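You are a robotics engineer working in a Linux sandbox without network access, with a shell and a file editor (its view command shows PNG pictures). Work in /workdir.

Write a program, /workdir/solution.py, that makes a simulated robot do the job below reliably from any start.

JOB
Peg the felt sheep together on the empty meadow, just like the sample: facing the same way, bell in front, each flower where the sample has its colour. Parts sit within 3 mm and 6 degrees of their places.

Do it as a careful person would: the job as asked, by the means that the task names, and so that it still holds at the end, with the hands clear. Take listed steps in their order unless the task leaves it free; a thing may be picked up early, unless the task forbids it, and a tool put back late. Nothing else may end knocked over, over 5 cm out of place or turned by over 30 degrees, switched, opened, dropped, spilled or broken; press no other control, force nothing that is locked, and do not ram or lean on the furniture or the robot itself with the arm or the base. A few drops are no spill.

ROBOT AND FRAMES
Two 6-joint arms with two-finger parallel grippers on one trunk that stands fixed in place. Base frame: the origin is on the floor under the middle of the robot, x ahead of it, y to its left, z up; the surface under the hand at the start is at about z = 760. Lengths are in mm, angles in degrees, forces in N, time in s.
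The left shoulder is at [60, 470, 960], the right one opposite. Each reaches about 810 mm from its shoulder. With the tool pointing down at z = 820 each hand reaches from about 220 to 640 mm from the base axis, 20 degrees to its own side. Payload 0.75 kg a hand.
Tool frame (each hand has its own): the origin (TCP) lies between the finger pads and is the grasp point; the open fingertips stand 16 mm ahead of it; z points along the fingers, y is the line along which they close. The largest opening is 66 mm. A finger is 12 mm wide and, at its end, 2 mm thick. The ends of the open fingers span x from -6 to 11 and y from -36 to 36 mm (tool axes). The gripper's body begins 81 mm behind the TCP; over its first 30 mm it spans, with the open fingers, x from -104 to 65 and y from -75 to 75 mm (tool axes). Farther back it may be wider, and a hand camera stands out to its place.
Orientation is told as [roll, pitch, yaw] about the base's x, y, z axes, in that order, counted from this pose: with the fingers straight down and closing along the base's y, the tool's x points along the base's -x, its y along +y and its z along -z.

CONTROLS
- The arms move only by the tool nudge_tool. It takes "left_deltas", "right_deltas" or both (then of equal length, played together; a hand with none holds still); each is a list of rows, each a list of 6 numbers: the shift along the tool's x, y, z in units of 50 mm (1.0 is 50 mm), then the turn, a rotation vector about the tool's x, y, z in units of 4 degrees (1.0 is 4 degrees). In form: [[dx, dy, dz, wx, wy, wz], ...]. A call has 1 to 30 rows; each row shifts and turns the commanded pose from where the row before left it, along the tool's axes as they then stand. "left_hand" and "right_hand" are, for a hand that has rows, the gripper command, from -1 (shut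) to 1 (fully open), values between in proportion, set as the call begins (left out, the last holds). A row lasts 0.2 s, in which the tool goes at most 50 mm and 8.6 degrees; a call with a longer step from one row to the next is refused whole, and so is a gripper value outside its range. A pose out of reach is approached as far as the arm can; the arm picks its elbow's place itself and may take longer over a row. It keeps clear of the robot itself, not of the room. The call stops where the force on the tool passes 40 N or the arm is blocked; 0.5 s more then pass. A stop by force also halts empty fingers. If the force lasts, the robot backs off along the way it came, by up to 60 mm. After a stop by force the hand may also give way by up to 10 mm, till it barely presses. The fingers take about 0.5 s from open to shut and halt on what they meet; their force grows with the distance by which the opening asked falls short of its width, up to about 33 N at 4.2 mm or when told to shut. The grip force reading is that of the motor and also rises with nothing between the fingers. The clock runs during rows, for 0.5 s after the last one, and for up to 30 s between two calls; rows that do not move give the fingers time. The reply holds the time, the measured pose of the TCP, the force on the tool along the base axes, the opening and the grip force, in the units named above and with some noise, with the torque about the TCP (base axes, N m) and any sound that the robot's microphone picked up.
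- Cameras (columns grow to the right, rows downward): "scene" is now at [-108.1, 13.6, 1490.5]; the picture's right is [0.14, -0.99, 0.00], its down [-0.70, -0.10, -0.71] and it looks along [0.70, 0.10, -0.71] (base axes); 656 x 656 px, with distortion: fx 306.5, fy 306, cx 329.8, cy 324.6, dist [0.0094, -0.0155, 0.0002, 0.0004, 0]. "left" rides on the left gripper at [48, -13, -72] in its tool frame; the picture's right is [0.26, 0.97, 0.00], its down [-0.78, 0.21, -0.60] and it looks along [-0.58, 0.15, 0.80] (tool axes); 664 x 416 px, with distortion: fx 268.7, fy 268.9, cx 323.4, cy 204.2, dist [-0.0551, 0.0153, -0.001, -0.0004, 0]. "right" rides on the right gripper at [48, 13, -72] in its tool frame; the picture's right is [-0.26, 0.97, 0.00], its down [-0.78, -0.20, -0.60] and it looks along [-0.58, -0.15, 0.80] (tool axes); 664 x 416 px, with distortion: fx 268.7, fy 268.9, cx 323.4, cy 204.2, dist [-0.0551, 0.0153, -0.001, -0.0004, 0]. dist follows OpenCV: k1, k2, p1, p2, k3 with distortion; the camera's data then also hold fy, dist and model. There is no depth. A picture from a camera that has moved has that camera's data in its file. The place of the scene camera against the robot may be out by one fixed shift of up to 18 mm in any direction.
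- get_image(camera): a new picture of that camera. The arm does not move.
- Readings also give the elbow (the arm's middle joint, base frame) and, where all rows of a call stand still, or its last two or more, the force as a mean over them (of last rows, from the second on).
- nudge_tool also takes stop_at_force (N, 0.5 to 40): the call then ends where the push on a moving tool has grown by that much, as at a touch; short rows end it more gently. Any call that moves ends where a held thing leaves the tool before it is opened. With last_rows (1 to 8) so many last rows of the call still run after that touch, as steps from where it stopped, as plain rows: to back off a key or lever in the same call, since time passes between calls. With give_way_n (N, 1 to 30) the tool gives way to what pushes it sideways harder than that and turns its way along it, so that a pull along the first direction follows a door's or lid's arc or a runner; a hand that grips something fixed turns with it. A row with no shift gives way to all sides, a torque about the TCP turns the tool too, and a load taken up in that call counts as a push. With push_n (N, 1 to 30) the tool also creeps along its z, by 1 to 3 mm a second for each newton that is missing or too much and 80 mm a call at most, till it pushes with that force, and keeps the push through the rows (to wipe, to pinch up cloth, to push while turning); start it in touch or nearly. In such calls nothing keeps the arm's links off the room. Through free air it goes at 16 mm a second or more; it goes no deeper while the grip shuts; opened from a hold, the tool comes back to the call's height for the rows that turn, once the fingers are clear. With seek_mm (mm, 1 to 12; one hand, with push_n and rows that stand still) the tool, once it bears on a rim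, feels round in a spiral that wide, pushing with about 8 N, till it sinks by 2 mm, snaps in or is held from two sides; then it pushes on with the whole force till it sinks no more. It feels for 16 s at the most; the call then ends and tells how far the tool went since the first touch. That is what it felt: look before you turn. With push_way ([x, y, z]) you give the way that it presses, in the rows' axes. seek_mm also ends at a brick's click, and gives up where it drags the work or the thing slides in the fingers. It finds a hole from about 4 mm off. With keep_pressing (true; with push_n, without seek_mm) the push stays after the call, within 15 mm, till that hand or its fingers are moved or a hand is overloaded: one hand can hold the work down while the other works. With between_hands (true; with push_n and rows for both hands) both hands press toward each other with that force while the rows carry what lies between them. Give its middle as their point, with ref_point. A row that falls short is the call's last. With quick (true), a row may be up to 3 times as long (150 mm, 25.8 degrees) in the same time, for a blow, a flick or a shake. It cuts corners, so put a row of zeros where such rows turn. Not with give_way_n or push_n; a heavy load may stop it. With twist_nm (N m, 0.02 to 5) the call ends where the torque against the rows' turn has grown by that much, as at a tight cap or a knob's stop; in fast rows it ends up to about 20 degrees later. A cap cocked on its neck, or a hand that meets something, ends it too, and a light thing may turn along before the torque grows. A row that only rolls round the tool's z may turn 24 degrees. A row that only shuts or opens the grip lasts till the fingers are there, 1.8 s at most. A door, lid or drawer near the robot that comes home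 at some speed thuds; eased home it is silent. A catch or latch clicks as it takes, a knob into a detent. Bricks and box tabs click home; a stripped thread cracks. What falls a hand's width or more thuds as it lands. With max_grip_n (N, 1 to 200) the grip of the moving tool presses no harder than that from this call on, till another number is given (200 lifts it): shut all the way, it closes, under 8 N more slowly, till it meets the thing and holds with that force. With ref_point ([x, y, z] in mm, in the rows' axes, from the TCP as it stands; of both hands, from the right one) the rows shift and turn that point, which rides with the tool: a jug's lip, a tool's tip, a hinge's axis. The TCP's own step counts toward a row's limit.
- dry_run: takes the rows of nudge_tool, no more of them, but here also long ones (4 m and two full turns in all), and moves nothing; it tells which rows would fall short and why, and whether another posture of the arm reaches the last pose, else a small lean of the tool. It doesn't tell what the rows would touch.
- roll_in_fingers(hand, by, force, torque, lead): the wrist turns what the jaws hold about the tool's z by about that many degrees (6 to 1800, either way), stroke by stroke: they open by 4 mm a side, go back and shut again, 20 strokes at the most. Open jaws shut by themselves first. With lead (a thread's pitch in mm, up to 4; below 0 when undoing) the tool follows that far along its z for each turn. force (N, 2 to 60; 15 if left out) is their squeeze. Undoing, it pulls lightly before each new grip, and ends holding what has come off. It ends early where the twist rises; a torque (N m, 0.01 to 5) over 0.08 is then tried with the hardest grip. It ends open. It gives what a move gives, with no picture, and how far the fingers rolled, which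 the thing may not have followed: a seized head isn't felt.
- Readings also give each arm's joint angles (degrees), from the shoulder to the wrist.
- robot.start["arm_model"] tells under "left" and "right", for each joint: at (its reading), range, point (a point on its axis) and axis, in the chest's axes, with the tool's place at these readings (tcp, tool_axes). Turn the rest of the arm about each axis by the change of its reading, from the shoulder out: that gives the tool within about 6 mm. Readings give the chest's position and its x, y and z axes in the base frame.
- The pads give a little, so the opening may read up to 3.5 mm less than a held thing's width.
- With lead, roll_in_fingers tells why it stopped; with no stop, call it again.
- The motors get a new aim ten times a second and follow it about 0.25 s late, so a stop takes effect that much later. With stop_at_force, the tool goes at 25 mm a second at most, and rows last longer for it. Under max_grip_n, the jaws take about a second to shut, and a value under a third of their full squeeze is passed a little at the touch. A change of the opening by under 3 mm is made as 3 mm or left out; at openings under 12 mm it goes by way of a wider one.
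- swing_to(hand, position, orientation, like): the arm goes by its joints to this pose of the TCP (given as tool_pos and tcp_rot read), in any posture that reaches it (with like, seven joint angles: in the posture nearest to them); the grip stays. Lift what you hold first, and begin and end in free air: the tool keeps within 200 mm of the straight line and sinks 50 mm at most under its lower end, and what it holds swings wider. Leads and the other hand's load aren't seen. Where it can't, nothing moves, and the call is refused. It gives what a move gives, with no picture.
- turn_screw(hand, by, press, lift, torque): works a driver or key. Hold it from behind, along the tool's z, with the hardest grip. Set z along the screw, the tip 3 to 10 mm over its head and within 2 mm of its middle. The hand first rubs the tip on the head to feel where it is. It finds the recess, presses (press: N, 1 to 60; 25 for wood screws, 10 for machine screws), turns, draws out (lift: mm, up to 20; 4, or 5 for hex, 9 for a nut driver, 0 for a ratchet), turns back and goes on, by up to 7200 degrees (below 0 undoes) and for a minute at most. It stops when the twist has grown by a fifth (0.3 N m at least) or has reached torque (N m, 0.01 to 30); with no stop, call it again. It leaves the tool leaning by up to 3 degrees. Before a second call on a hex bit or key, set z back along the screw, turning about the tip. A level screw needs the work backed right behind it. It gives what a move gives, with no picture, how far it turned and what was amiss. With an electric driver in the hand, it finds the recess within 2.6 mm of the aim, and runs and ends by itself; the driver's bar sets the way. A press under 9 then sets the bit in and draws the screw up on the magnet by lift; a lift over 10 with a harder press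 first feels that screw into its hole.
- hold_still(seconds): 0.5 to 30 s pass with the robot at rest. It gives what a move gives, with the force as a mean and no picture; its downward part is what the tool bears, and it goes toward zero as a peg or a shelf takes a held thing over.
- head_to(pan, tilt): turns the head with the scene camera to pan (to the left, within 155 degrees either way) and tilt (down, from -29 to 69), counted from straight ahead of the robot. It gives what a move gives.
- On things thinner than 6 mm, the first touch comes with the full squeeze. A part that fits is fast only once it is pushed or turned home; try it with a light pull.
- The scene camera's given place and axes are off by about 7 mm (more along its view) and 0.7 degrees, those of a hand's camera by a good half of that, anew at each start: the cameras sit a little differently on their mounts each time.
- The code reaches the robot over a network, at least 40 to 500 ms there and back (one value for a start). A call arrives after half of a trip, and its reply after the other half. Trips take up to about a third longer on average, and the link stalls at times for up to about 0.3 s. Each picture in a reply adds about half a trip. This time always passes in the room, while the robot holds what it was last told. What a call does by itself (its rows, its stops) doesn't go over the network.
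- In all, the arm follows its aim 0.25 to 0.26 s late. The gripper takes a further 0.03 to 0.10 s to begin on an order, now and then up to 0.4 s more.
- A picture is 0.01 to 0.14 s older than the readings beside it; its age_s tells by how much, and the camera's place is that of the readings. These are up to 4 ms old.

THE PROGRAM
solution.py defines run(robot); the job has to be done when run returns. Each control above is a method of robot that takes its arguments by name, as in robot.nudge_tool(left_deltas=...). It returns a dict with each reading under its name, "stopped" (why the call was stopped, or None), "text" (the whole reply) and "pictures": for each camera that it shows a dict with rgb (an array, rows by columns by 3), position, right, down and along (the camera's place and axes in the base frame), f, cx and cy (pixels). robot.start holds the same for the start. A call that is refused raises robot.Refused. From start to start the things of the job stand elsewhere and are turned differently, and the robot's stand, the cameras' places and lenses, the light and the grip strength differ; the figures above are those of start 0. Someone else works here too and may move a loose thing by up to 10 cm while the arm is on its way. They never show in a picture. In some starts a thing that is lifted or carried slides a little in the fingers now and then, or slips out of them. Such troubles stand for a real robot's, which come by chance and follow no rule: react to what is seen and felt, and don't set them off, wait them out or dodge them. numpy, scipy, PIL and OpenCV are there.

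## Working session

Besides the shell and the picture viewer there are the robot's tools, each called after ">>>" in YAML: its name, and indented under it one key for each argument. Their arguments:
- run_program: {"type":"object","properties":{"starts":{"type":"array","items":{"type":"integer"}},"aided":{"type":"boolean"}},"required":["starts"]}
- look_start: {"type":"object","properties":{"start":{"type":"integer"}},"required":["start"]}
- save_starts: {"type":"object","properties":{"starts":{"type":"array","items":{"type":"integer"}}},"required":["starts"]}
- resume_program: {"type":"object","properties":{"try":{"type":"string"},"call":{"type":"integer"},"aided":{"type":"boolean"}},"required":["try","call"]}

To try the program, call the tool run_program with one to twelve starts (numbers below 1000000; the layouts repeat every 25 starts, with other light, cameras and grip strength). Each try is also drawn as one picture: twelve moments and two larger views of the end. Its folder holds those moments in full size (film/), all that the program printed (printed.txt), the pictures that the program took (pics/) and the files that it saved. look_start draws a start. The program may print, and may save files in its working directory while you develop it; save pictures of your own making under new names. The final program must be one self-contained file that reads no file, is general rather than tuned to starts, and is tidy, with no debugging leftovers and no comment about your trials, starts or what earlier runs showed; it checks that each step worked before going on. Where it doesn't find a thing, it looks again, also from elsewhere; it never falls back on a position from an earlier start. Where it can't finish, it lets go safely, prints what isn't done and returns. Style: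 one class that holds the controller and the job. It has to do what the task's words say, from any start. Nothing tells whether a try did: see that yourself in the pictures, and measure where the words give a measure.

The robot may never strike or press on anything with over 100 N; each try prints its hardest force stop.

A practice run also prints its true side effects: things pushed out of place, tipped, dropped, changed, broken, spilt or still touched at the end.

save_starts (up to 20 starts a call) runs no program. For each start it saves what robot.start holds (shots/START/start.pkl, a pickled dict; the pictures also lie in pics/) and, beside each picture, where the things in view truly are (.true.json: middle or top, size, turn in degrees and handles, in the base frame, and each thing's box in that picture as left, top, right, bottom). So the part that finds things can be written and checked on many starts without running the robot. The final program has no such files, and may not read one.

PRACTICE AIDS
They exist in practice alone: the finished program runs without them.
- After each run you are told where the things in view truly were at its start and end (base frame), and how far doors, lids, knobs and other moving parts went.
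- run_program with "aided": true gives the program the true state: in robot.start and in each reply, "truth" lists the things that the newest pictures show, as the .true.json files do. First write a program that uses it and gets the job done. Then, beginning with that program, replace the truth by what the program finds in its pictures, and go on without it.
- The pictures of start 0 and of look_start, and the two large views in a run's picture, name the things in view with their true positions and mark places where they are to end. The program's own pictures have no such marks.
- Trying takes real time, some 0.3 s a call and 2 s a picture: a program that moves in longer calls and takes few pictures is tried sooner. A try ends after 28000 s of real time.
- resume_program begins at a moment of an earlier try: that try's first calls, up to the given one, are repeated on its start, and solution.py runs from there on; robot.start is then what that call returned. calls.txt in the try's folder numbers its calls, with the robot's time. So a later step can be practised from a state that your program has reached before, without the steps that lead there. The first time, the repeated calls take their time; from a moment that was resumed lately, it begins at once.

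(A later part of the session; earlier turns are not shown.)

```bash
cd /workdir && cat src/h_job.py
```

```text
    # ------------------------------------------------------------ handling a part

    def above(self, hand, pose, least_lift):
        """The pose, raised till the gripper is clear with its fingers wide open or with what they hold."""
        held = self.arms[hand].holds
        points = np.r_[finger_points(pose, self.arms[hand].opening if held else FULL_OPEN), carry(pose, BODY_POINTS)]
        if held:
            points = np.r_[points, cloud(place(held.shape, pose @ held.in_hand))]
        return shift(z=max(least_lift, -headroom(relief(self.things), points)[MARGINS.index(10 if held else 5.5)])) @ pose

    def spot(self, view, part, doubt, reach):
        """Find a part again near where it was; tells how well it matches."""
        found = recognise([view], part.shape, [part.pose], self.scene_round(part.pose[:3, 3], part), part.floor, doubt, reach)
        if found.rating < FAINT or found.match < 0.4:
            return 0.0
        part.pose = found.pose
        return found.match

    def pick(self, way):
        """Take a part, looking at it from afar and from near, and lift it clear.

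        Tells whether it was taken; it is left if it lies otherwise than the way was planned for."""
        hand, part = way.hand, way.part
        self.last_spot, planned = part.pose[:3, 3], part.pose
        self.travel(hand, self.above(hand, part.pose @ way.pose @ shift(z=-15), HOVER))
        far = self.look(hand)
        match = self.spot(far, part, (5, 5, 1.5, 2, 2, 6), 14)
        if match < CLEAR_MATCH and not np.isfinite(part.floor):
            self.find_again(far, part)
        elif not match:
            raise Trouble(f"the {part.kind} part is not where it should be")
        change = difference(part.pose, planned)
        if norm(change[:3]) > 10 or norm(change[3:]) > 20:
            return False
        self.grip(hand, way.width + OPEN_PLAY)
        self.straight(hand, withdrawn(part.pose @ way.pose, 14), 8)
        views = [self.look(hand), far]
        if not self.spot(views[0], part, (2, 2, 1.5, 1, 1, 3), 4):
            raise Trouble(f"the {part.kind} part is not seen from near by")
        part.doubt = np.array([2, 2, 2.5, 2, 2, 4])
        fit(views, [part], self.scene_round(part.pose[:3, 3], part), (4, 2.5, 2),
            loose_rig(views, part.pose[:3, 3], (0.7, 0.7, 0.7, 0.15, 0.15, 0.15)))
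        self.close_in(hand, part.pose @ way.pose, 2.0 if part.kind in FLAT or part.upset else 0.0)
        self.take(way)
        return True

    def close_in(self, hand, tool, sink):
        """Bring the open fingers down round a part; for a flat one they sink so much deeper, or onto what it lies on."""
        self.straight(hand, withdrawn(tool, 6), 5, within=3)
        self.edge(hand, np.zeros(3), [withdrawn(tool, height)[:3, 3] for height in (3, -sink)], free=False)
        for _ in range(3):
            miss = (self.tool_at(hand) - tool)[:3, 3]
            if norm(miss[:2]) < 1.8 and -3 - sink < miss[2] < 1.5 - sink / 2:
                break
            self.edge(hand, np.zeros(3), [withdrawn(tool, -sink)[:3, 3]], free=miss[2] < 4)

    def take(self, way):
        """Shut the fingers on a part, lift it clear and see that it is held well."""
        hand, part, arm = way.hand, way.part, self.arms[way.hand]
        tool, soft = self.tool_at(hand), part.kind in COLOURS
        self.grip(hand, 0, max_grip_n=KINDS[part.kind].squeeze)
        if not (0.3 * way.width if soft else way.width - 3.5) < arm.opening < way.width + 3:
            self.misses += [carry(part.pose, KINDS[part.kind].middle)] * bool(arm.opening < 3)
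            self.release(hand, way.width + OPEN_PLAY)
            raise Trouble(f"the fingers missed the {part.kind} part")
        self.loose.remove(part)
        in_hand = inv(tool) @ part.pose
        part.in_hand = shift(y=-carry(in_hand, way.point)[1]) @ in_hand
        part.pivot = inv(part.in_hand) @ shift(*carry(part.in_hand, way.point))
        part.width, part.floor, arm.holds = way.width, -np.inf, part
        if soft:
            part.shape = squashed(part.shape, way.point, way.pose[:3, 1], arm.opening / way.width)
        self.lift(hand, shift(z=14) @ tool, 4, free=False)
        self.lift(hand, self.above(hand, self.tool_at(hand), 16), 8)
        self.check_hold(hand, [self.look(hand)])

    def check_hold(self, hand, views):
        """See how the part sits in the fingers, where it may have turned or slid."""
        part = self.arms[hand].holds
        scene, ahead, tries = self.scene_round(part.pose[:3, 3]), (part.pose @ part.pivot - views[0].pose)[:3, 3], []
        turned_poses = [part.pose @ part.pivot @ turn("y", angle) @ inv(part.pivot) for angle in (0, -18, 18)]
        slid_poses = [shift(*step) @ part.pose for step in (*np.outer((8, -8), ahead / norm(ahead)), (0, 0, -6))]
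        for pose in turned_poses + slid_poses:
            trial = place(part.shape, pose, (1, 0.5, 1, 4, 8, 4))
            trial.pivot = part.pivot
            fit(views, [trial], scene, (8, 5, 3, 2))
            trial.rating = rate(views, trial, scene) * (0.85 * (trial.count > 40 and trial.match > 0.6) if tries else 1)
            tries.append(trial)
            if tries[0].match > 0.85:
                break
        part.pose = max(tries, key=lambda trial: trial.rating).pose
        part.in_hand = inv(self.tool_at(hand)) @ part.pose

    def release(self, hand, opening):
        """Open the fingers, draw them up and away, and open them fully."""
        arm = self.arms[hand]
        part, arm.holds = arm.holds, None
        if part:
            part.shape, part.pivot = SHAPES[part.kind], shift(*SHAPES[part.kind][0].centre)
            self.loose.append(part)
        self.grip(hand, opening)
        self.lift(hand, withdrawn(self.tool_at(hand), 14), 4, free=False)
        self.lift(hand, self.above(hand, self.tool_at(hand) @ shift(z=-15), 15), 8)
        self.grip(hand, FULL_OPEN)

    def put_down(self, hand, way):
        """Put the held part into the seat or on the place that a way leads to, and see that it stays there."""
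        part = self.arms[hand].holds
        if not np.isfinite(way.cost):
            raise Trouble(f"the {part.kind} part has nowhere to go")
        if way.rest.seat:
            return self.insert(hand, way.rest.seat, way.symmetry)
        tool = way.rest.pose @ way.symmetry @ inv(part.in_hand)
        self.lay(hand, shift(z=room_cost(way.land, tool, part.width, RELEASE_PLAY)[1]) @ tool)
        part.pose = way.rest.pose
        self.find_again(self.look(hand), part)

    def lay(self, hand, tool):
        """Bring the tool down to a pose from above and let go."""
        self.last_spot = np.r_[tool[:2, 3], TABLE]
        self.travel(hand, self.above(hand, tool, 25))
        self.straight(hand, shift(z=5) @ tool)
        self.edge(hand, np.zeros(3), [tool[:3, 3] + [0, 0, z] for z in (3, 1, -1)], free=False)
        self.release(hand, self.arms[hand].holds.width + RELEASE_PLAY)

    def group_of(self, seat):
        """The meadow or the rack that a seat belongs to, and all that stands on it."""
        if seat.base is not self.rack:
            return self.built
        return [self.rack.part] + [part for part in self.loose if self.level_at(part.pose[:3, 3]) == TABLE + RACK_TOP]

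    def watch(self, hand, seat, earlier=None):
        """Set the other hand's camera where it sees the part meet its seat from the side, across an earlier view."""
        other, side, tip = OTHER[hand], self.tool_at(hand)[:3, 1], carry(self.arms[hand].holds.pose, seat.tip)

        def penalty(back):
            apart = 90 - np.abs(angle_between(back, earlier.pose[:3, 3] - tip) - 90) if earlier else 90
            return 1 - np.abs(back @ side) + 3 * np.abs(back[:, 2] - 0.4) + 5 * ramp(apart, 65, 15)

        sights = np.r_[mouth(seat) + ring(7, z=1, count=6), tip + ring(7, z=4, count=6), [tip + [0, 0, 12]]]
        pose = self.viewpoint(other, sights, 140, penalty, [seat.base.part])
        if pose is not None:
            self.travel(other, pose)

    def measure(self, hand, seat, part, earlier=()):
        """Fit the work, and then a seat's base and the part at it, to new pictures of both hands and to earlier ones."""
        views = [self.look(hand), self.look(OTHER[hand]), *earlier]
        for filled in [other for other in self.seats if other.part]:
            filled.part.pose = settled(filled, filled.part.pose)
        base, held = seat.base.part, self.arms[hand].holds
        group = [thing for thing in self.group_of(seat) if thing is not part]
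        others = self.scene_round(mouth(seat), part, *group)
        base.shape = STANDING_BODY if base.shape is BODY else base.shape
        whole = track(views, merged(group, group[0].pose), group[0].pose, mouth(seat), others + [part])
        views = whole.views
        if whole.match < 0.25:
            raise Trouble(f"the place of the {part.kind} part is not where it should be")
        move_with(group, whole.pose)
        if base is group[0]:
            base, rest = whole, []
            whole.doubt = np.array([1.5, 1.5, 1.5, 0.5, 0.5, 1])
        else:
            rest = [place(merged([thing for thing in group if thing is not base], whole.pose), whole.pose, [1e-3] * 6)]
            base.doubt, base.pivot = np.array([2, 2, 1, 0.5, 0.5, 2.5]), shift(*carry(inv(base.pose), mouth(seat)))
        if held:
            part.pose = self.tool_at(hand) @ part.in_hand
            self.check_hold(hand, views)
        else:
            part.pose = settled(seat, part.pose)
        part.doubt = np.array([1.5, 0.7, 1.5, 3, 6, 3] if held else [1.5, 1.5, 3, 4, 4, 4])
        fit(views, [base, part] + rest, others, (12,) * (part.kind == "body") + (8, 5, 3, 2),
            loose_rig(views, mouth(seat), (1.5, 1.5, 1.5, 0.3, 0.3, 0.3)), mouth(seat))
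        move_with(group, whole.pose)
        if part.match < 0.3:
            raise Trouble(f"the {part.kind} part is not seen where it should be")
        if held:
            part.in_hand = inv(self.tool_at(hand)) @ part.pose

    def tip_offset(self, hand, seat):
        """Where the held part's peg or hole is, from the mouth of its seat."""
        return carry(self.arms[hand].holds.pose, seat.tip) - mouth(seat)

    def press(self, hand, seat, radius, depth):
        """Lower the held part's peg or hole to this depth in its seat, and there lead it once round a small loop."""
        arm = self.arms[hand]
        height = self.tip_offset(hand, seat)[2]
        heights = np.linspace(height, -depth, int(abs(height + depth) / 2.5) + 2)[1:]
        targets = mouth(seat) + np.r_[np.outer(heights, UP), ring(radius, z=-depth, count=5), [[0, 0, -depth]] * 2]
        path = self.fine_path(hand, carry(arm.holds.in_hand, seat.tip), targets)
        ways = senses(np.vstack([arm.joints, path]))
        ways[:, 1] = 1
        self.drive(hand, np.vstack([path + arm.sag + ways * JOINT_FRICTION, path[-1] + arm.sag]))

    def sink(self, hand, seat, radius, depth, goal):
        """Press the held part lightly on its seat, and on down to the goal as long as it is seen to go in straight.

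        Tells whether it is in."""
        part = self.arms[hand].holds
        sighted = part.in_hand
        self.edge(hand, carry(part.in_hand, seat.tip), [mouth(seat, 2)])
        for extra in (0, 2, 4, 6):
            self.press(hand, seat, radius, depth)
            part.in_hand = sighted
            self.measure(hand, seat, part)
            offset = self.tip_offset(hand, seat)
            sunk, aside = -offset[2], norm(offset[:2])
            if sunk < SUNK or aside > max(3.5, 2 + 0.3 * sunk) or seat_error(seat, part.pose)[1] > 14:
                return False
            if sunk > max(0.8 * goal - 0.5, 3.5):
                return True
            radius, depth = 1.2, min(goal + extra, 9) if sunk < 4 else goal + extra
        return sunk > 0.55 * goal

    def seating(self, hand, seat, symmetry):
        """The tool's pose with the held part in its seat; a little askew if the arm cannot reach it otherwise."""
        part, tip = self.arms[hand].holds, shift(*seat.tip)
        tools = seat_pose(seat) @ tip @ SLANTS @ inv(tip) @ symmetry @ inv(part.in_hand)
        reached = np.isfinite(self.strain(hand, tools, 3) + self.strain(hand, shift(z=seat.depth + 10) @ tools, 3))
        if not reached.any():
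            raise Trouble(f"the {part.kind} part sits badly in the fingers")
        return tools[np.argmax(reached)]

    def insert(self, hand, seat, symmetry):
        """Bring the held part over a seat, sight it from two sides, press it in, let go and see where it is."""
        part = self.arms[hand].holds

        def tool(height):
            return shift(z=height) @ self.seating(hand, seat, symmetry)

        self.last_spot = np.r_[mouth(seat)[:2], TABLE]
        self.travel(hand, self.above(hand, tool(seat.depth), 25))
        self.straight(hand, tool(seat.depth + 10))
        self.watch(hand, seat)
        self.measure(hand, seat, part)
        for radius, depth in PECKS:
            self.straight(hand, tool(seat.depth + 5.5), 3, within=3)
            earlier = self.look(OTHER[hand])
            self.watch(hand, seat, earlier)
            self.measure(hand, seat, part, [earlier])
            cost, short = room_cost(relief(self.things), tool(0), part.width, RELEASE_PLAY, seat.depth - seat.peck + 1)
            if not np.isfinite(cost):
                raise Trouble(f"the {part.kind} part sits badly in the fingers")
            if seat_error(seat, part.pose)[1] > 4 or norm(self.tip_offset(hand, seat)[:2]) > 4:
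                self.straight(hand, tool(seat.depth + 5.5), 3, within=3)
            if self.sink(hand, seat, radius, depth, seat.depth - (short or -1)):
                break
            self.lift(hand, shift(z=6 - min(self.tip_offset(hand, seat)[2], 0)) @ self.tool_at(hand), 3, free=False)
        else:
            raise Trouble(f"the {part.kind} part does not go in")
        self.release(hand, part.width + RELEASE_PLAY)
        part.pose, part.floor, part.upset = seat_pose(seat) @ symmetry, seat_floor(seat), False
        self.measure(hand, seat, part)
        group = self.group_of(seat)
        level = shift(*group[0].pose[:2, 3], TABLE) @ turn("z", heading(group[0].pose[:2, 0]))
        move_with(group + [part] * (part not in group), level)

    # ------------------------------------------------------------ the job

    def advance(self, seat):
        """Take a part and put it into a seat, or down where it can be taken better."""
        onward = self.onward_costs(seat, self.things)
        way = self.choose_way(seat, onward)
        if not np.isfinite(way.cost):
            seat.tries += 2
            raise Trouble(f"no {seat.kind} part is in reach")
        self.failures.append((seat.kind, way.pose))
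        if self.pick(way):
            part, then = way.part, self.held_way(way.hand, seat, onward, way.detours)
            self.put_down(way.hand, then)
            if then.rest.seat is seat:
                if not sits_well(seat, part.pose):
                    raise Trouble(f"the {seat.kind} part does not sit well")
                self.loose.remove(part)
                seat.part = part
        self.failures.pop()

    def fetch_early(self, part):
        """Bring a part nearer if the growing sheep would stand in the way to it."""
        seat = [seat for seat in self.seats if seat.kind == part.kind][-1]
        sheep, picks = [stand_in(other) for other in self.seats[:self.seats.index(seat)]], self.pick_costs(part)
        if self.pick_costs(part, sheep).min() > picks.min() + 2:
            detours = self.detours(part, self.onward_costs(seat, self.built + sheep), also=sheep)
            way = best_way(part, picks + detours.costs)
            if np.isfinite(way.cost) and self.pick(way):
                self.put_down(way.hand, self.best_rest(way.hand, detours))

    def put_away(self, hand):
        """Put down the held part where it can be taken again, or else anyhow on a free place of the table."""
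        part = self.arms[hand].holds
        seat = next(seat for seat in self.seats if seat.kind == part.kind and not seat.part)
        with contextlib.suppress(Trouble):
            self.lift(hand, self.above(hand, self.tool_at(hand), 20), free=False)
            self.check_hold(hand, [self.look(hand)])
            self.put_down(hand, self.best_rest(hand, self.detours(part, self.onward_costs(seat, self.things)), 2 * REST_SPARE))
        for spot, lean in itertools.product(self.free_spots(self.things), (10, 35)):
            if self.arms[hand].holds:
                tool = shift(*spot) @ pointing(heading(spot - self.arms[hand].shoulder), lean)
                low = min(lowest(part.shape, tool @ part.in_hand), lowest(gripper(FULL_OPEN), tool))
                with contextlib.suppress(Trouble):
                    self.lay(hand, shift(z=TABLE + 1 - low) @ tool)

    def let_go(self):
        """Put down what a hand still holds, and leave both hands open and clear."""
        for hand, arm in self.arms.items():
            if arm.holds:
                self.put_away(hand)
            if arm.holds or arm.opening < FULL_OPEN - 3:
                self.release(hand, arm.opening + RELEASE_PLAY)

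    def review(self):
        self.let_go()
        self.take_stock(self.overview(self.ground.part.pose[:3, 3], STANCES[:4]))

    def attempt(self, step, *arguments):
        """Do a step; if it does not work, let go and take stock again."""
        for step in [functools.partial(step, *arguments)] + [self.review] * 3:
            try:
                return step()
            except Exception as trouble:
                print(f"{trouble}; looking again")
        raise Trouble("the arms cannot go on")

    def next_seat(self):
        """The first empty seat that has all that it rests on, and has not been given up."""
        for seat in self.seats:
            needs = RESTS_ON.get(seat.kind, ())
            if not seat.part and seat.base.part and seat.tries < MOST_TRIES and all(
                    other.part for other in self.seats if other.kind in needs):
                return seat
        return None

    def build(self):
        """Find everything, fill one seat after another, and look the sheep over."""
        self.take_stock(self.begin())
        self.seats = []
        for stage in self.stages:
            self.seats += self.order_of(stage, self.seats)
        for part in [part for part in self.loose if part.kind not in RACKED]:
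            if part in self.loose:
                self.attempt(self.fetch_early, part)
        while seat := self.next_seat():
            seat.tries += 1
            self.attempt(self.advance, seat)
            if not self.next_seat():
                self.attempt(self.review)

    def work(self):
        """Do the job as far as it goes, take the hands away and tell how it went."""
        for step in (self.build, self.let_go, lambda: self.park("left"), lambda: self.park("right")):
            try:
                step()
            except Exception as trouble:
                print(trouble)
        missing = [seat.kind for seat in self.seats if not seat.part] if self.seats else ["the whole sheep"]
        print("not done: " + ", ".join(missing) if missing else "the sheep is finished")


def run(robot):
    SheepBuilder(robot).work()
```

```bash
cd /workdir && cat src/f_survey.py && sed -n 172,186p src/b_shapes.py
```

```text
    # ------------------------------------------------------------ taking stock

    def stance(self, hand, target, swing, lean, spin, distance, back):
        """A pose high above the work from which the hand's camera takes in the target and what is round it."""
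        arm, side = self.arms[hand], 1 if hand == "left" else -1
        outward = heading(target - arm.shoulder)
        pose = pointing(outward + swing * side, lean, spin * side)
        pose[:3, 3] = target - [back, 0, 0] - pose[:3, :3] @ (turn("y", -22)[:3, 2] * distance + arm.mount[:3, 3])
        pose[2, 3] += max(0, SURVEY_HEIGHT - lowest(gripper(FULL_OPEN), pose))
        poses = np.array([shift(*turn("z", outward)[:3, 0] * -step) @ pose for step in range(0, 400, 10)])
        return poses[np.argmin(np.maximum(self.strain(hand, poses), 0.9))]

    def overview(self, target, stances):
        views = []
        for hand in HANDS:
            self.park(OTHER[hand])
            for stance in stances:
                with contextlib.suppress(Trouble):
                    self.travel(hand, self.stance(hand, target, *stance))
                    views.append(self.look(hand))
        return views

    def rough_meadows(self):
        """Rough poses of what may be the empty meadow, as the head sees it from one way after another."""
        for pan, tilt in ((0, 45), (25, 50), (-25, 50), (0, 30)):
            for hand in HANDS:
                self.park(hand)
            self.robot.head_to(pan=pan, tilt=tilt)
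            picture = self.robot.get_image(camera="scene")["pictures"]["scene"]
            for patch in green_patches(make_view(picture, given_camera(picture)))[:1]:
                yield patch.pose

    def find_mount(self, hand, views):
        """Where the hand's camera sits, from the fingers in its pictures."""
        rig = Record(doubt=np.array([6, 6, 6, 0.4, 0.4, 0.4]), poses=lambda state: len(views) * [
            shift(*state[:3]) @ CAMERA_MOUNT[hand] @ twist(np.r_[0, 0, 0, state[3:]])])
        for view in views:
            view.pose, view.fingers = CAMERA_MOUNT[hand], []
        fit(views, [place(views[0].own, np.eye(4), [1e-3] * 6)], searches=(40, 25, 12, 6, 3, 2), rig=rig)
        self.arms[hand].mount = views[0].pose

    def calibrate(self, views, things, searches, others=()):
        """Fit these things together with the errors of the joint readings."""
        begin = np.concatenate([self.arms[hand].offsets for hand in HANDS])

        def poses(state):
            for hand, offsets in zip(HANDS, (begin + state).reshape(2, 6)):
                self.arms[hand].offsets = offsets
            return [self.aimed(view).pose for view in views]

        fit(views, things, others, searches, Record(doubt=np.tile(OFFSET_DOUBT, 2), poses=poses))

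    def calibrate_on_meadow(self, views, rough):
        """Calibrate cameras and arms; the meadow's rim is fitted first, then its holes either way round."""
        for hand, arm in self.arms.items():
            arm.offsets = np.zeros(6)
            self.find_mount(hand, [view for view in views if view.hand == hand])
        rim = place(MEADOW[:2], rough, (30, 30, 0.01, 0.01, 0.01, 15))
        self.calibrate(views, [rim], (45, 30, 18, 10, 5))
        tries = [place(MEADOW, rim.pose @ turn("z", angle), LEVEL_DOUBT) for angle in (0, 180)]
        for meadow in tries:
            fit(views, [meadow], searches=(5, 3))
        self.ground.part = max(tries, key=lambda thing: thing.match)
        self.calibrate(views, [self.ground.part], (4, 2.5))
        return self.ground.part.match > 0.7

    def read_sample(self, views):
        """Learn from the sample which colour goes where and which way the sheep faces."""
        spots = [spots_of(views, colour, TABLE + 43, 10)[:3] for colour in COLOURS]
        fits = [(*align(FLOWER_HOLES, [seen[k] for k in order]), [COLOURS[k] for k in order])
                for seen in itertools.product(*spots) for order in itertools.permutations(range(4))]
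        pose, errors, colours = min(fits, key=lambda found: found[1].max(), default=(None, np.array([np.inf]), None))
        if errors.max() > 4:
            return False
        ground = Thing(part=place(MEADOW, pose))
        ways = [sum(sheep_seats(ground, colours, facing), []) for facing in (0, 180)]
        heads = np.array([[carry(seat_pose(seat), KINDS["head"].middle) for seat in seats if seat.kind == "head"]
                          for seats in ways])
        facing = int(np.argmax(vote(views, "black", heads)))
        things = [ground.part] + [stand_in(seat) for seat in ways[facing]]
        points = carry(inv(pose), np.concatenate([cloud(thing)[::5] for thing in things]))
        self.fixtures = [place([piece(points[ConvexHull(points).vertices], None, like="sample")], pose)]
        self.stages = sheep_seats(self.ground, colours, 180 * facing)
        self.seats = sum(self.stages, [])
        return True

    def begin(self):
        """Find the meadow, calibrate the arms on it and read the sample."""
        for rough in self.rough_meadows():
            views = self.overview(carry(rough, [0, 0, MEADOW_TOP]), STANCES)
            if self.calibrate_on_meadow(views, rough):
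                break
        else:
            raise Trouble("the empty meadow is not in sight")
        for offset in ((130, -130, 0), (130, 130, 0), None):
            if self.read_sample(views):
                return views
            if offset:
                views += self.overview(self.ground.part.pose[:3, 3] + offset, STANCES[1:4])
        raise Trouble("the sample is not in sight")

    @property
    def built(self):
        return [seat.part for seat in [self.ground] + self.seats if seat.part]

    @property
    def things(self):
        return self.built + self.loose + self.fixtures + [self.rack.part] * bool(self.rack.part)

    def without(self, part):
        return [thing for thing in self.things if thing is not part]

    def scene_round(self, point, *but, reach=190):
        return [thing for thing in self.things if thing not in but and norm(thing.pose[:2, 3] - point[:2]) < reach
                + 100 * (thing is self.rack.part)]

    def level_at(self, spot):
        """The height of the table, the rack or the meadow at a spot."""
        for support, top in ((self.rack.part, RACK_TOP), (self.ground.part, MEADOW_TOP)):
            if support and clearance(support.shape, support.pose, [[spot[0], spot[1], TABLE + 7]]) < 0:
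                return TABLE + top
        return TABLE

    def refind_meadow(self, views):
        old = self.ground.part.pose
        shape = merged(self.built, old)
        found = recognise(best_views(views, carry(old, [0, 0, 20]), []), shape, [old], [], doubt=LEVEL_DOUBT, reach=15)
        if found.rating < SURE:
            for spot in [spot for spot in spots_of(views, "grass", TABLE + MEADOW_TOP, 55)[:3]
                         if norm(spot - self.fixtures[0].pose[:3, 3]) > 90]:
                poses = [shift(*spot[:2], TABLE) @ turn("z", yaw) for yaw in range(0, 360, 15)]
                found = max(found, recognise(best_views(views, spot, []), shape, poses, [], doubt=LEVEL_DOUBT, reach=35),
                            key=lambda thing: thing.rating)
        if found.rating > LIKELY:
            move_with(self.built, found.pose)

    def check_seats(self, views):
        """See which of the seats that were worked on hold their part; one that sits badly counts as loose.

        A part that was once seen to sit well keeps its seat unless it is clearly seen to have left it.
        Gives the seats whose part cannot be made out."""
        unseen = []
        for seat in sorted(self.seats, key=lambda seat: bool(seat.part)):
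            covered = any(other.part and seat.kind in RESTS_ON.get(other.kind, ()) for other in self.seats)
            if seat.tries and seat.base.part and not covered:
                old, seat.part = seat.part, None
                poses = [old.pose] if old else list(seat_pose(seat) @ symmetries(seat.kind)[:4])
                poses += [shift(z=z) @ pose for z in (5, 10) for pose in poses]
                part = self.recognise_part(views, seat.kind, poses, seat_floor(seat), (3, 3, 3, 4, 4, 4), 4)
                if part.rating < (SURE if old else LIKELY):
                    seat.part = old
                    unseen += [seat] * bool(old and part.rating < LIKELY)
                elif sits_well(seat, part.pose, 1.6 if old or seat.tries > 3 else 1.2):
                    seat.part = old or part
                else:
                    self.loose.append(part)
        return unseen

    def recognise_part(self, views, kind, poses, floor=-np.inf, doubt=USUAL_DOUBT, reach=8):
        """A part fitted from the likeliest of these poses; if it seems to rest on a level, it is laid exactly on it."""
        middle = carry(poses[0], KINDS[kind].middle)
        scene = self.scene_round(middle)
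        part = recognise(best_views(views, middle, scene), SHAPES[kind], poses, scene, floor, doubt, reach)
        if part.rating:
            middle = carry(part.pose, KINDS[kind].middle)
            gap = lowest(part.shape, part.pose) - self.level_at(middle)
            if abs(gap) < 5 and not np.isfinite(floor):
                part.pose = shift(z=-gap) @ part.pose
            part.kind, part.upset = kind, bool(part.pose[2, 2] < 0.7)
            part.rating *= self.unclaimed(middle) * self.credit(middle)
        return part

    def find_again(self, view, part):
        """See anew how a loose part lies, for it may lie in another way than was thought; forget it if it is not there."""
        info = KINDS[part.kind]
        middle = carry(part.pose, info.middle)
        self.loose.remove(part)
        best = self.recognise_part([view], part.kind, [part.pose], reach=14)
        if best.rating < CERTAIN or best.match < CLEAR_MATCH:
            tries = [self.recognise_part([view], part.kind, resting(part.kind, [tilt], middle, self.level_at(middle)),
                                         doubt=FALLEN_DOUBT, reach=14) for tilt in info.usual + info.fallen + info.tipping]
            other = max(tries, key=lambda found: found.rating)
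            best = other if other.rating > 1.1 * best.rating else best
        if best.rating < LIKELY:
            raise Trouble(f"the {part.kind} part is not where it should be")
        part.pose, part.upset, part.rating = best.pose, best.upset, best.rating
        self.loose.append(part)

    def inspect(self, part):
        """Look at a loose part from near by."""
        middle = carry(part.pose, KINDS[part.kind].middle)
        for hand in sorted(HANDS, key=lambda hand: norm(self.arms[hand].shoulder - middle)):
            self.park(OTHER[hand])
            pose = self.viewpoint(hand, middle + ring(14, z=3, count=6), 140, lambda back: 4 * np.abs(back[:, 2] - 0.8), [part])
            if pose is not None:
                self.travel(hand, pose)
                return self.find_again(self.look(hand), part)

    def unclaimed(self, point):
        return all(clearance(thing.shape, thing.pose, [point]) > 2 for thing in self.things)

    def credit(self, points):
        """How far a likeness at these points is believed: less far from the meadow, and where the fingers met nothing."""
        far = ramp(norm(points[..., :2] - self.ground.part.pose[:2, 3]), 340, 440)
        return 1 - 0.2 * far - 0.2 * np.any([norm(points - miss) < 20 for miss in self.misses], 0)

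    def wanted(self, kind):
        return (sum(seat.kind == kind and not seat.part for seat in self.seats)
                - sum(part.kind == kind for part in self.loose))

    def candidates(self, views, kind, level, height, count):
        """The clearest unclaimed spots at which a part of a kind may rest on a level, with its middle so much higher."""
        info = KINDS[kind]
        for stuff in info.stuffs:
            spots = (spot for spot in spots_of(views, stuff, level + height, info.radius, self.credit)
                     if self.unclaimed(spot) and any(level in (self.level_at(point), TABLE + RACK_FLOOR)
                                                     for point in spot + ring(12, count=4)))
            yield from itertools.islice(spots, count)

    def find_loose(self, views, kind, fallen, count, enough):
        """Add up to so many parts of a kind that rest in the usual way, or in any way and on anything."""
        info, found, full = KINDS[kind], [], len(self.loose) + count
        racked = kind in RACKED and not fallen
        tilts, doubt = (info.usual + info.fallen + info.tipping, FALLEN_DOUBT) if fallen else (info.usual, USUAL_DOUBT)
        heights = np.unique([round(carry(resting(kind, [tilt], np.zeros(2), 0, 360)[0], info.middle)[2] / 8) * 8
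                             for tilt in tilts])
        for level, height in itertools.product((TABLE, TABLE + RACK_TOP, TABLE + MEADOW_TOP) if fallen else
                                               (TABLE + RACK_FLOOR * racked,), heights):
            for spot in self.candidates(views, kind, level, height, count + 3):
                poses = [pose for pose in resting(kind, tilts, spot, level)
                         if abs(carry(pose, info.middle)[2] - spot[2]) < 6]
                part = self.recognise_part(views, kind, poses, TABLE + RACK_TOP + 2 if racked else -np.inf,
                                           doubt, info.radius)
                (self.loose if part.rating > (CERTAIN if fallen else SURE) else found).append(part)
                if len(self.loose) == full:
                    return True
        for part in sorted(found, key=lambda part: -part.rating):
            if len(self.loose) < full and part.rating > enough and self.unclaimed(carry(part.pose, info.middle)):
                self.loose.append(part)
        return len(self.loose) == full

    def find_rack(self):
        """The rack, from the legs and flowers that stand in it."""
        racked = [part for part in self.loose if part.kind in RACKED and np.isfinite(part.floor)]
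        holes = [np.array(RACK_WIDE_HOLES if part.kind == "leg" else RACK_FLOWER_HOLES) for part in racked]
        spots = np.array([part.pose[:3, 3] for part in racked])
        best = []
        for i, j in itertools.combinations(range(len(racked)), 2):
            for pair in itertools.product(holes[i], holes[j]):
                local = carry(inv(align(pair, spots[[i, j]])[0]), spots)[:, :2]
                matches = [(hole, spot) for mine, at, spot in zip(holes, local, spots) for hole in mine if norm(hole - at) < 3]
                best = max(best, matches, key=len)
        if len(best) > 4 or (len(best) > 2 and not self.rack.part):
            self.rack.part = place(RACK, align(*zip(*best))[0])

    def find_sign(self, views):
        for spot in [spot for spot in spots_of(views, "wool", TABLE + 14, 22) if self.unclaimed(spot)][:3]:
            poses = [shift(*spot[:2], TABLE) @ turn("z", yaw) for yaw in range(0, 180, 15)]
            sign = recognise(best_views(views, spot, self.things), SIGN, poses, self.things, reach=30)
            if sign.rating > LIKELY:
                self.fixtures[1:] = [sign]
                return

    def take_stock(self, views):
        """Find where everything is now, looking again from elsewhere while a part is missing."""
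        middle = self.ground.part.pose[:3, 3]
        targets = [self.last_spot, middle + [-170, 0, 0], middle + [0, 200, 0], middle + [0, -200, 0]]
        known, self.loose = self.loose, []
        self.refind_meadow(views)
        unseen = self.check_seats(views)
        for old in known:
            part = self.recognise_part(views, old.kind, [old.pose], old.floor, reach=5)
            if part.rating > SURE and self.wanted(old.kind) > 0:
                self.loose.append(part)
        while True:
            for fallen, kind in itertools.product((False, True), KINDS):
                if self.wanted(kind) > 0:
                    lenient = len(targets) < 4 if fallen else kind in RACKED
                    self.find_loose(views, kind, fallen, self.wanted(kind), LIKELY if lenient else SURE)
                if kind == "leg":
                    self.find_rack()
            if not targets or not any(self.wanted(kind) > 0 for kind in KINDS):
                break
            views = views + self.overview(targets.pop(0), STANCES[1:4])
        for seat in unseen:
            if self.find_loose(views, seat.kind, True, 1, CERTAIN):
                seat.part = None
        if len(self.fixtures) < 2:
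            self.find_sign(views)
        for part in list(self.loose):
            if not np.isfinite(part.floor) and (part.upset or part.rating < (SURE if part.kind in PEGGED else CERTAIN)):
                with contextlib.suppress(Trouble):
                    self.inspect(part)
        self.table += [thing.pose[:2, 3] for thing in self.things]
RACK_NARROW_HOLES = [(75, -20), (75, 20)] + RACK_FLOWER_HOLES
RACK = [piece(squared((0, 114, 40), (RACK_TOP, 114, 40), x=60), None, like="rack")] + [
    piece(ring(radius, z=RACK_TOP, x=x, y=y), "pit", UP)
    for holes, radius in ((RACK_WIDE_HOLES, 6.0), (RACK_NARROW_HOLES, 3.45)) for x, y in holes]
RACKED = ("leg",) + COLOURS
PEGGED = RACKED + ("tuft",)
FLAT = ("ear", "collar")


def new_kind(stuffs, middle, radius, period, squeeze, fallen, usual=((0, 0),), tipping=()):
    """A kind of part.

    It shows as a blob of one of the stuffs, looks the same after a turn by the period about its axis (0: any turn) and is
    gripped with a force. The tilts are pairs of pitch and roll: in which it may lie after a fall, in which it usually
    rests, and from which it tips over when it is let go."""
```

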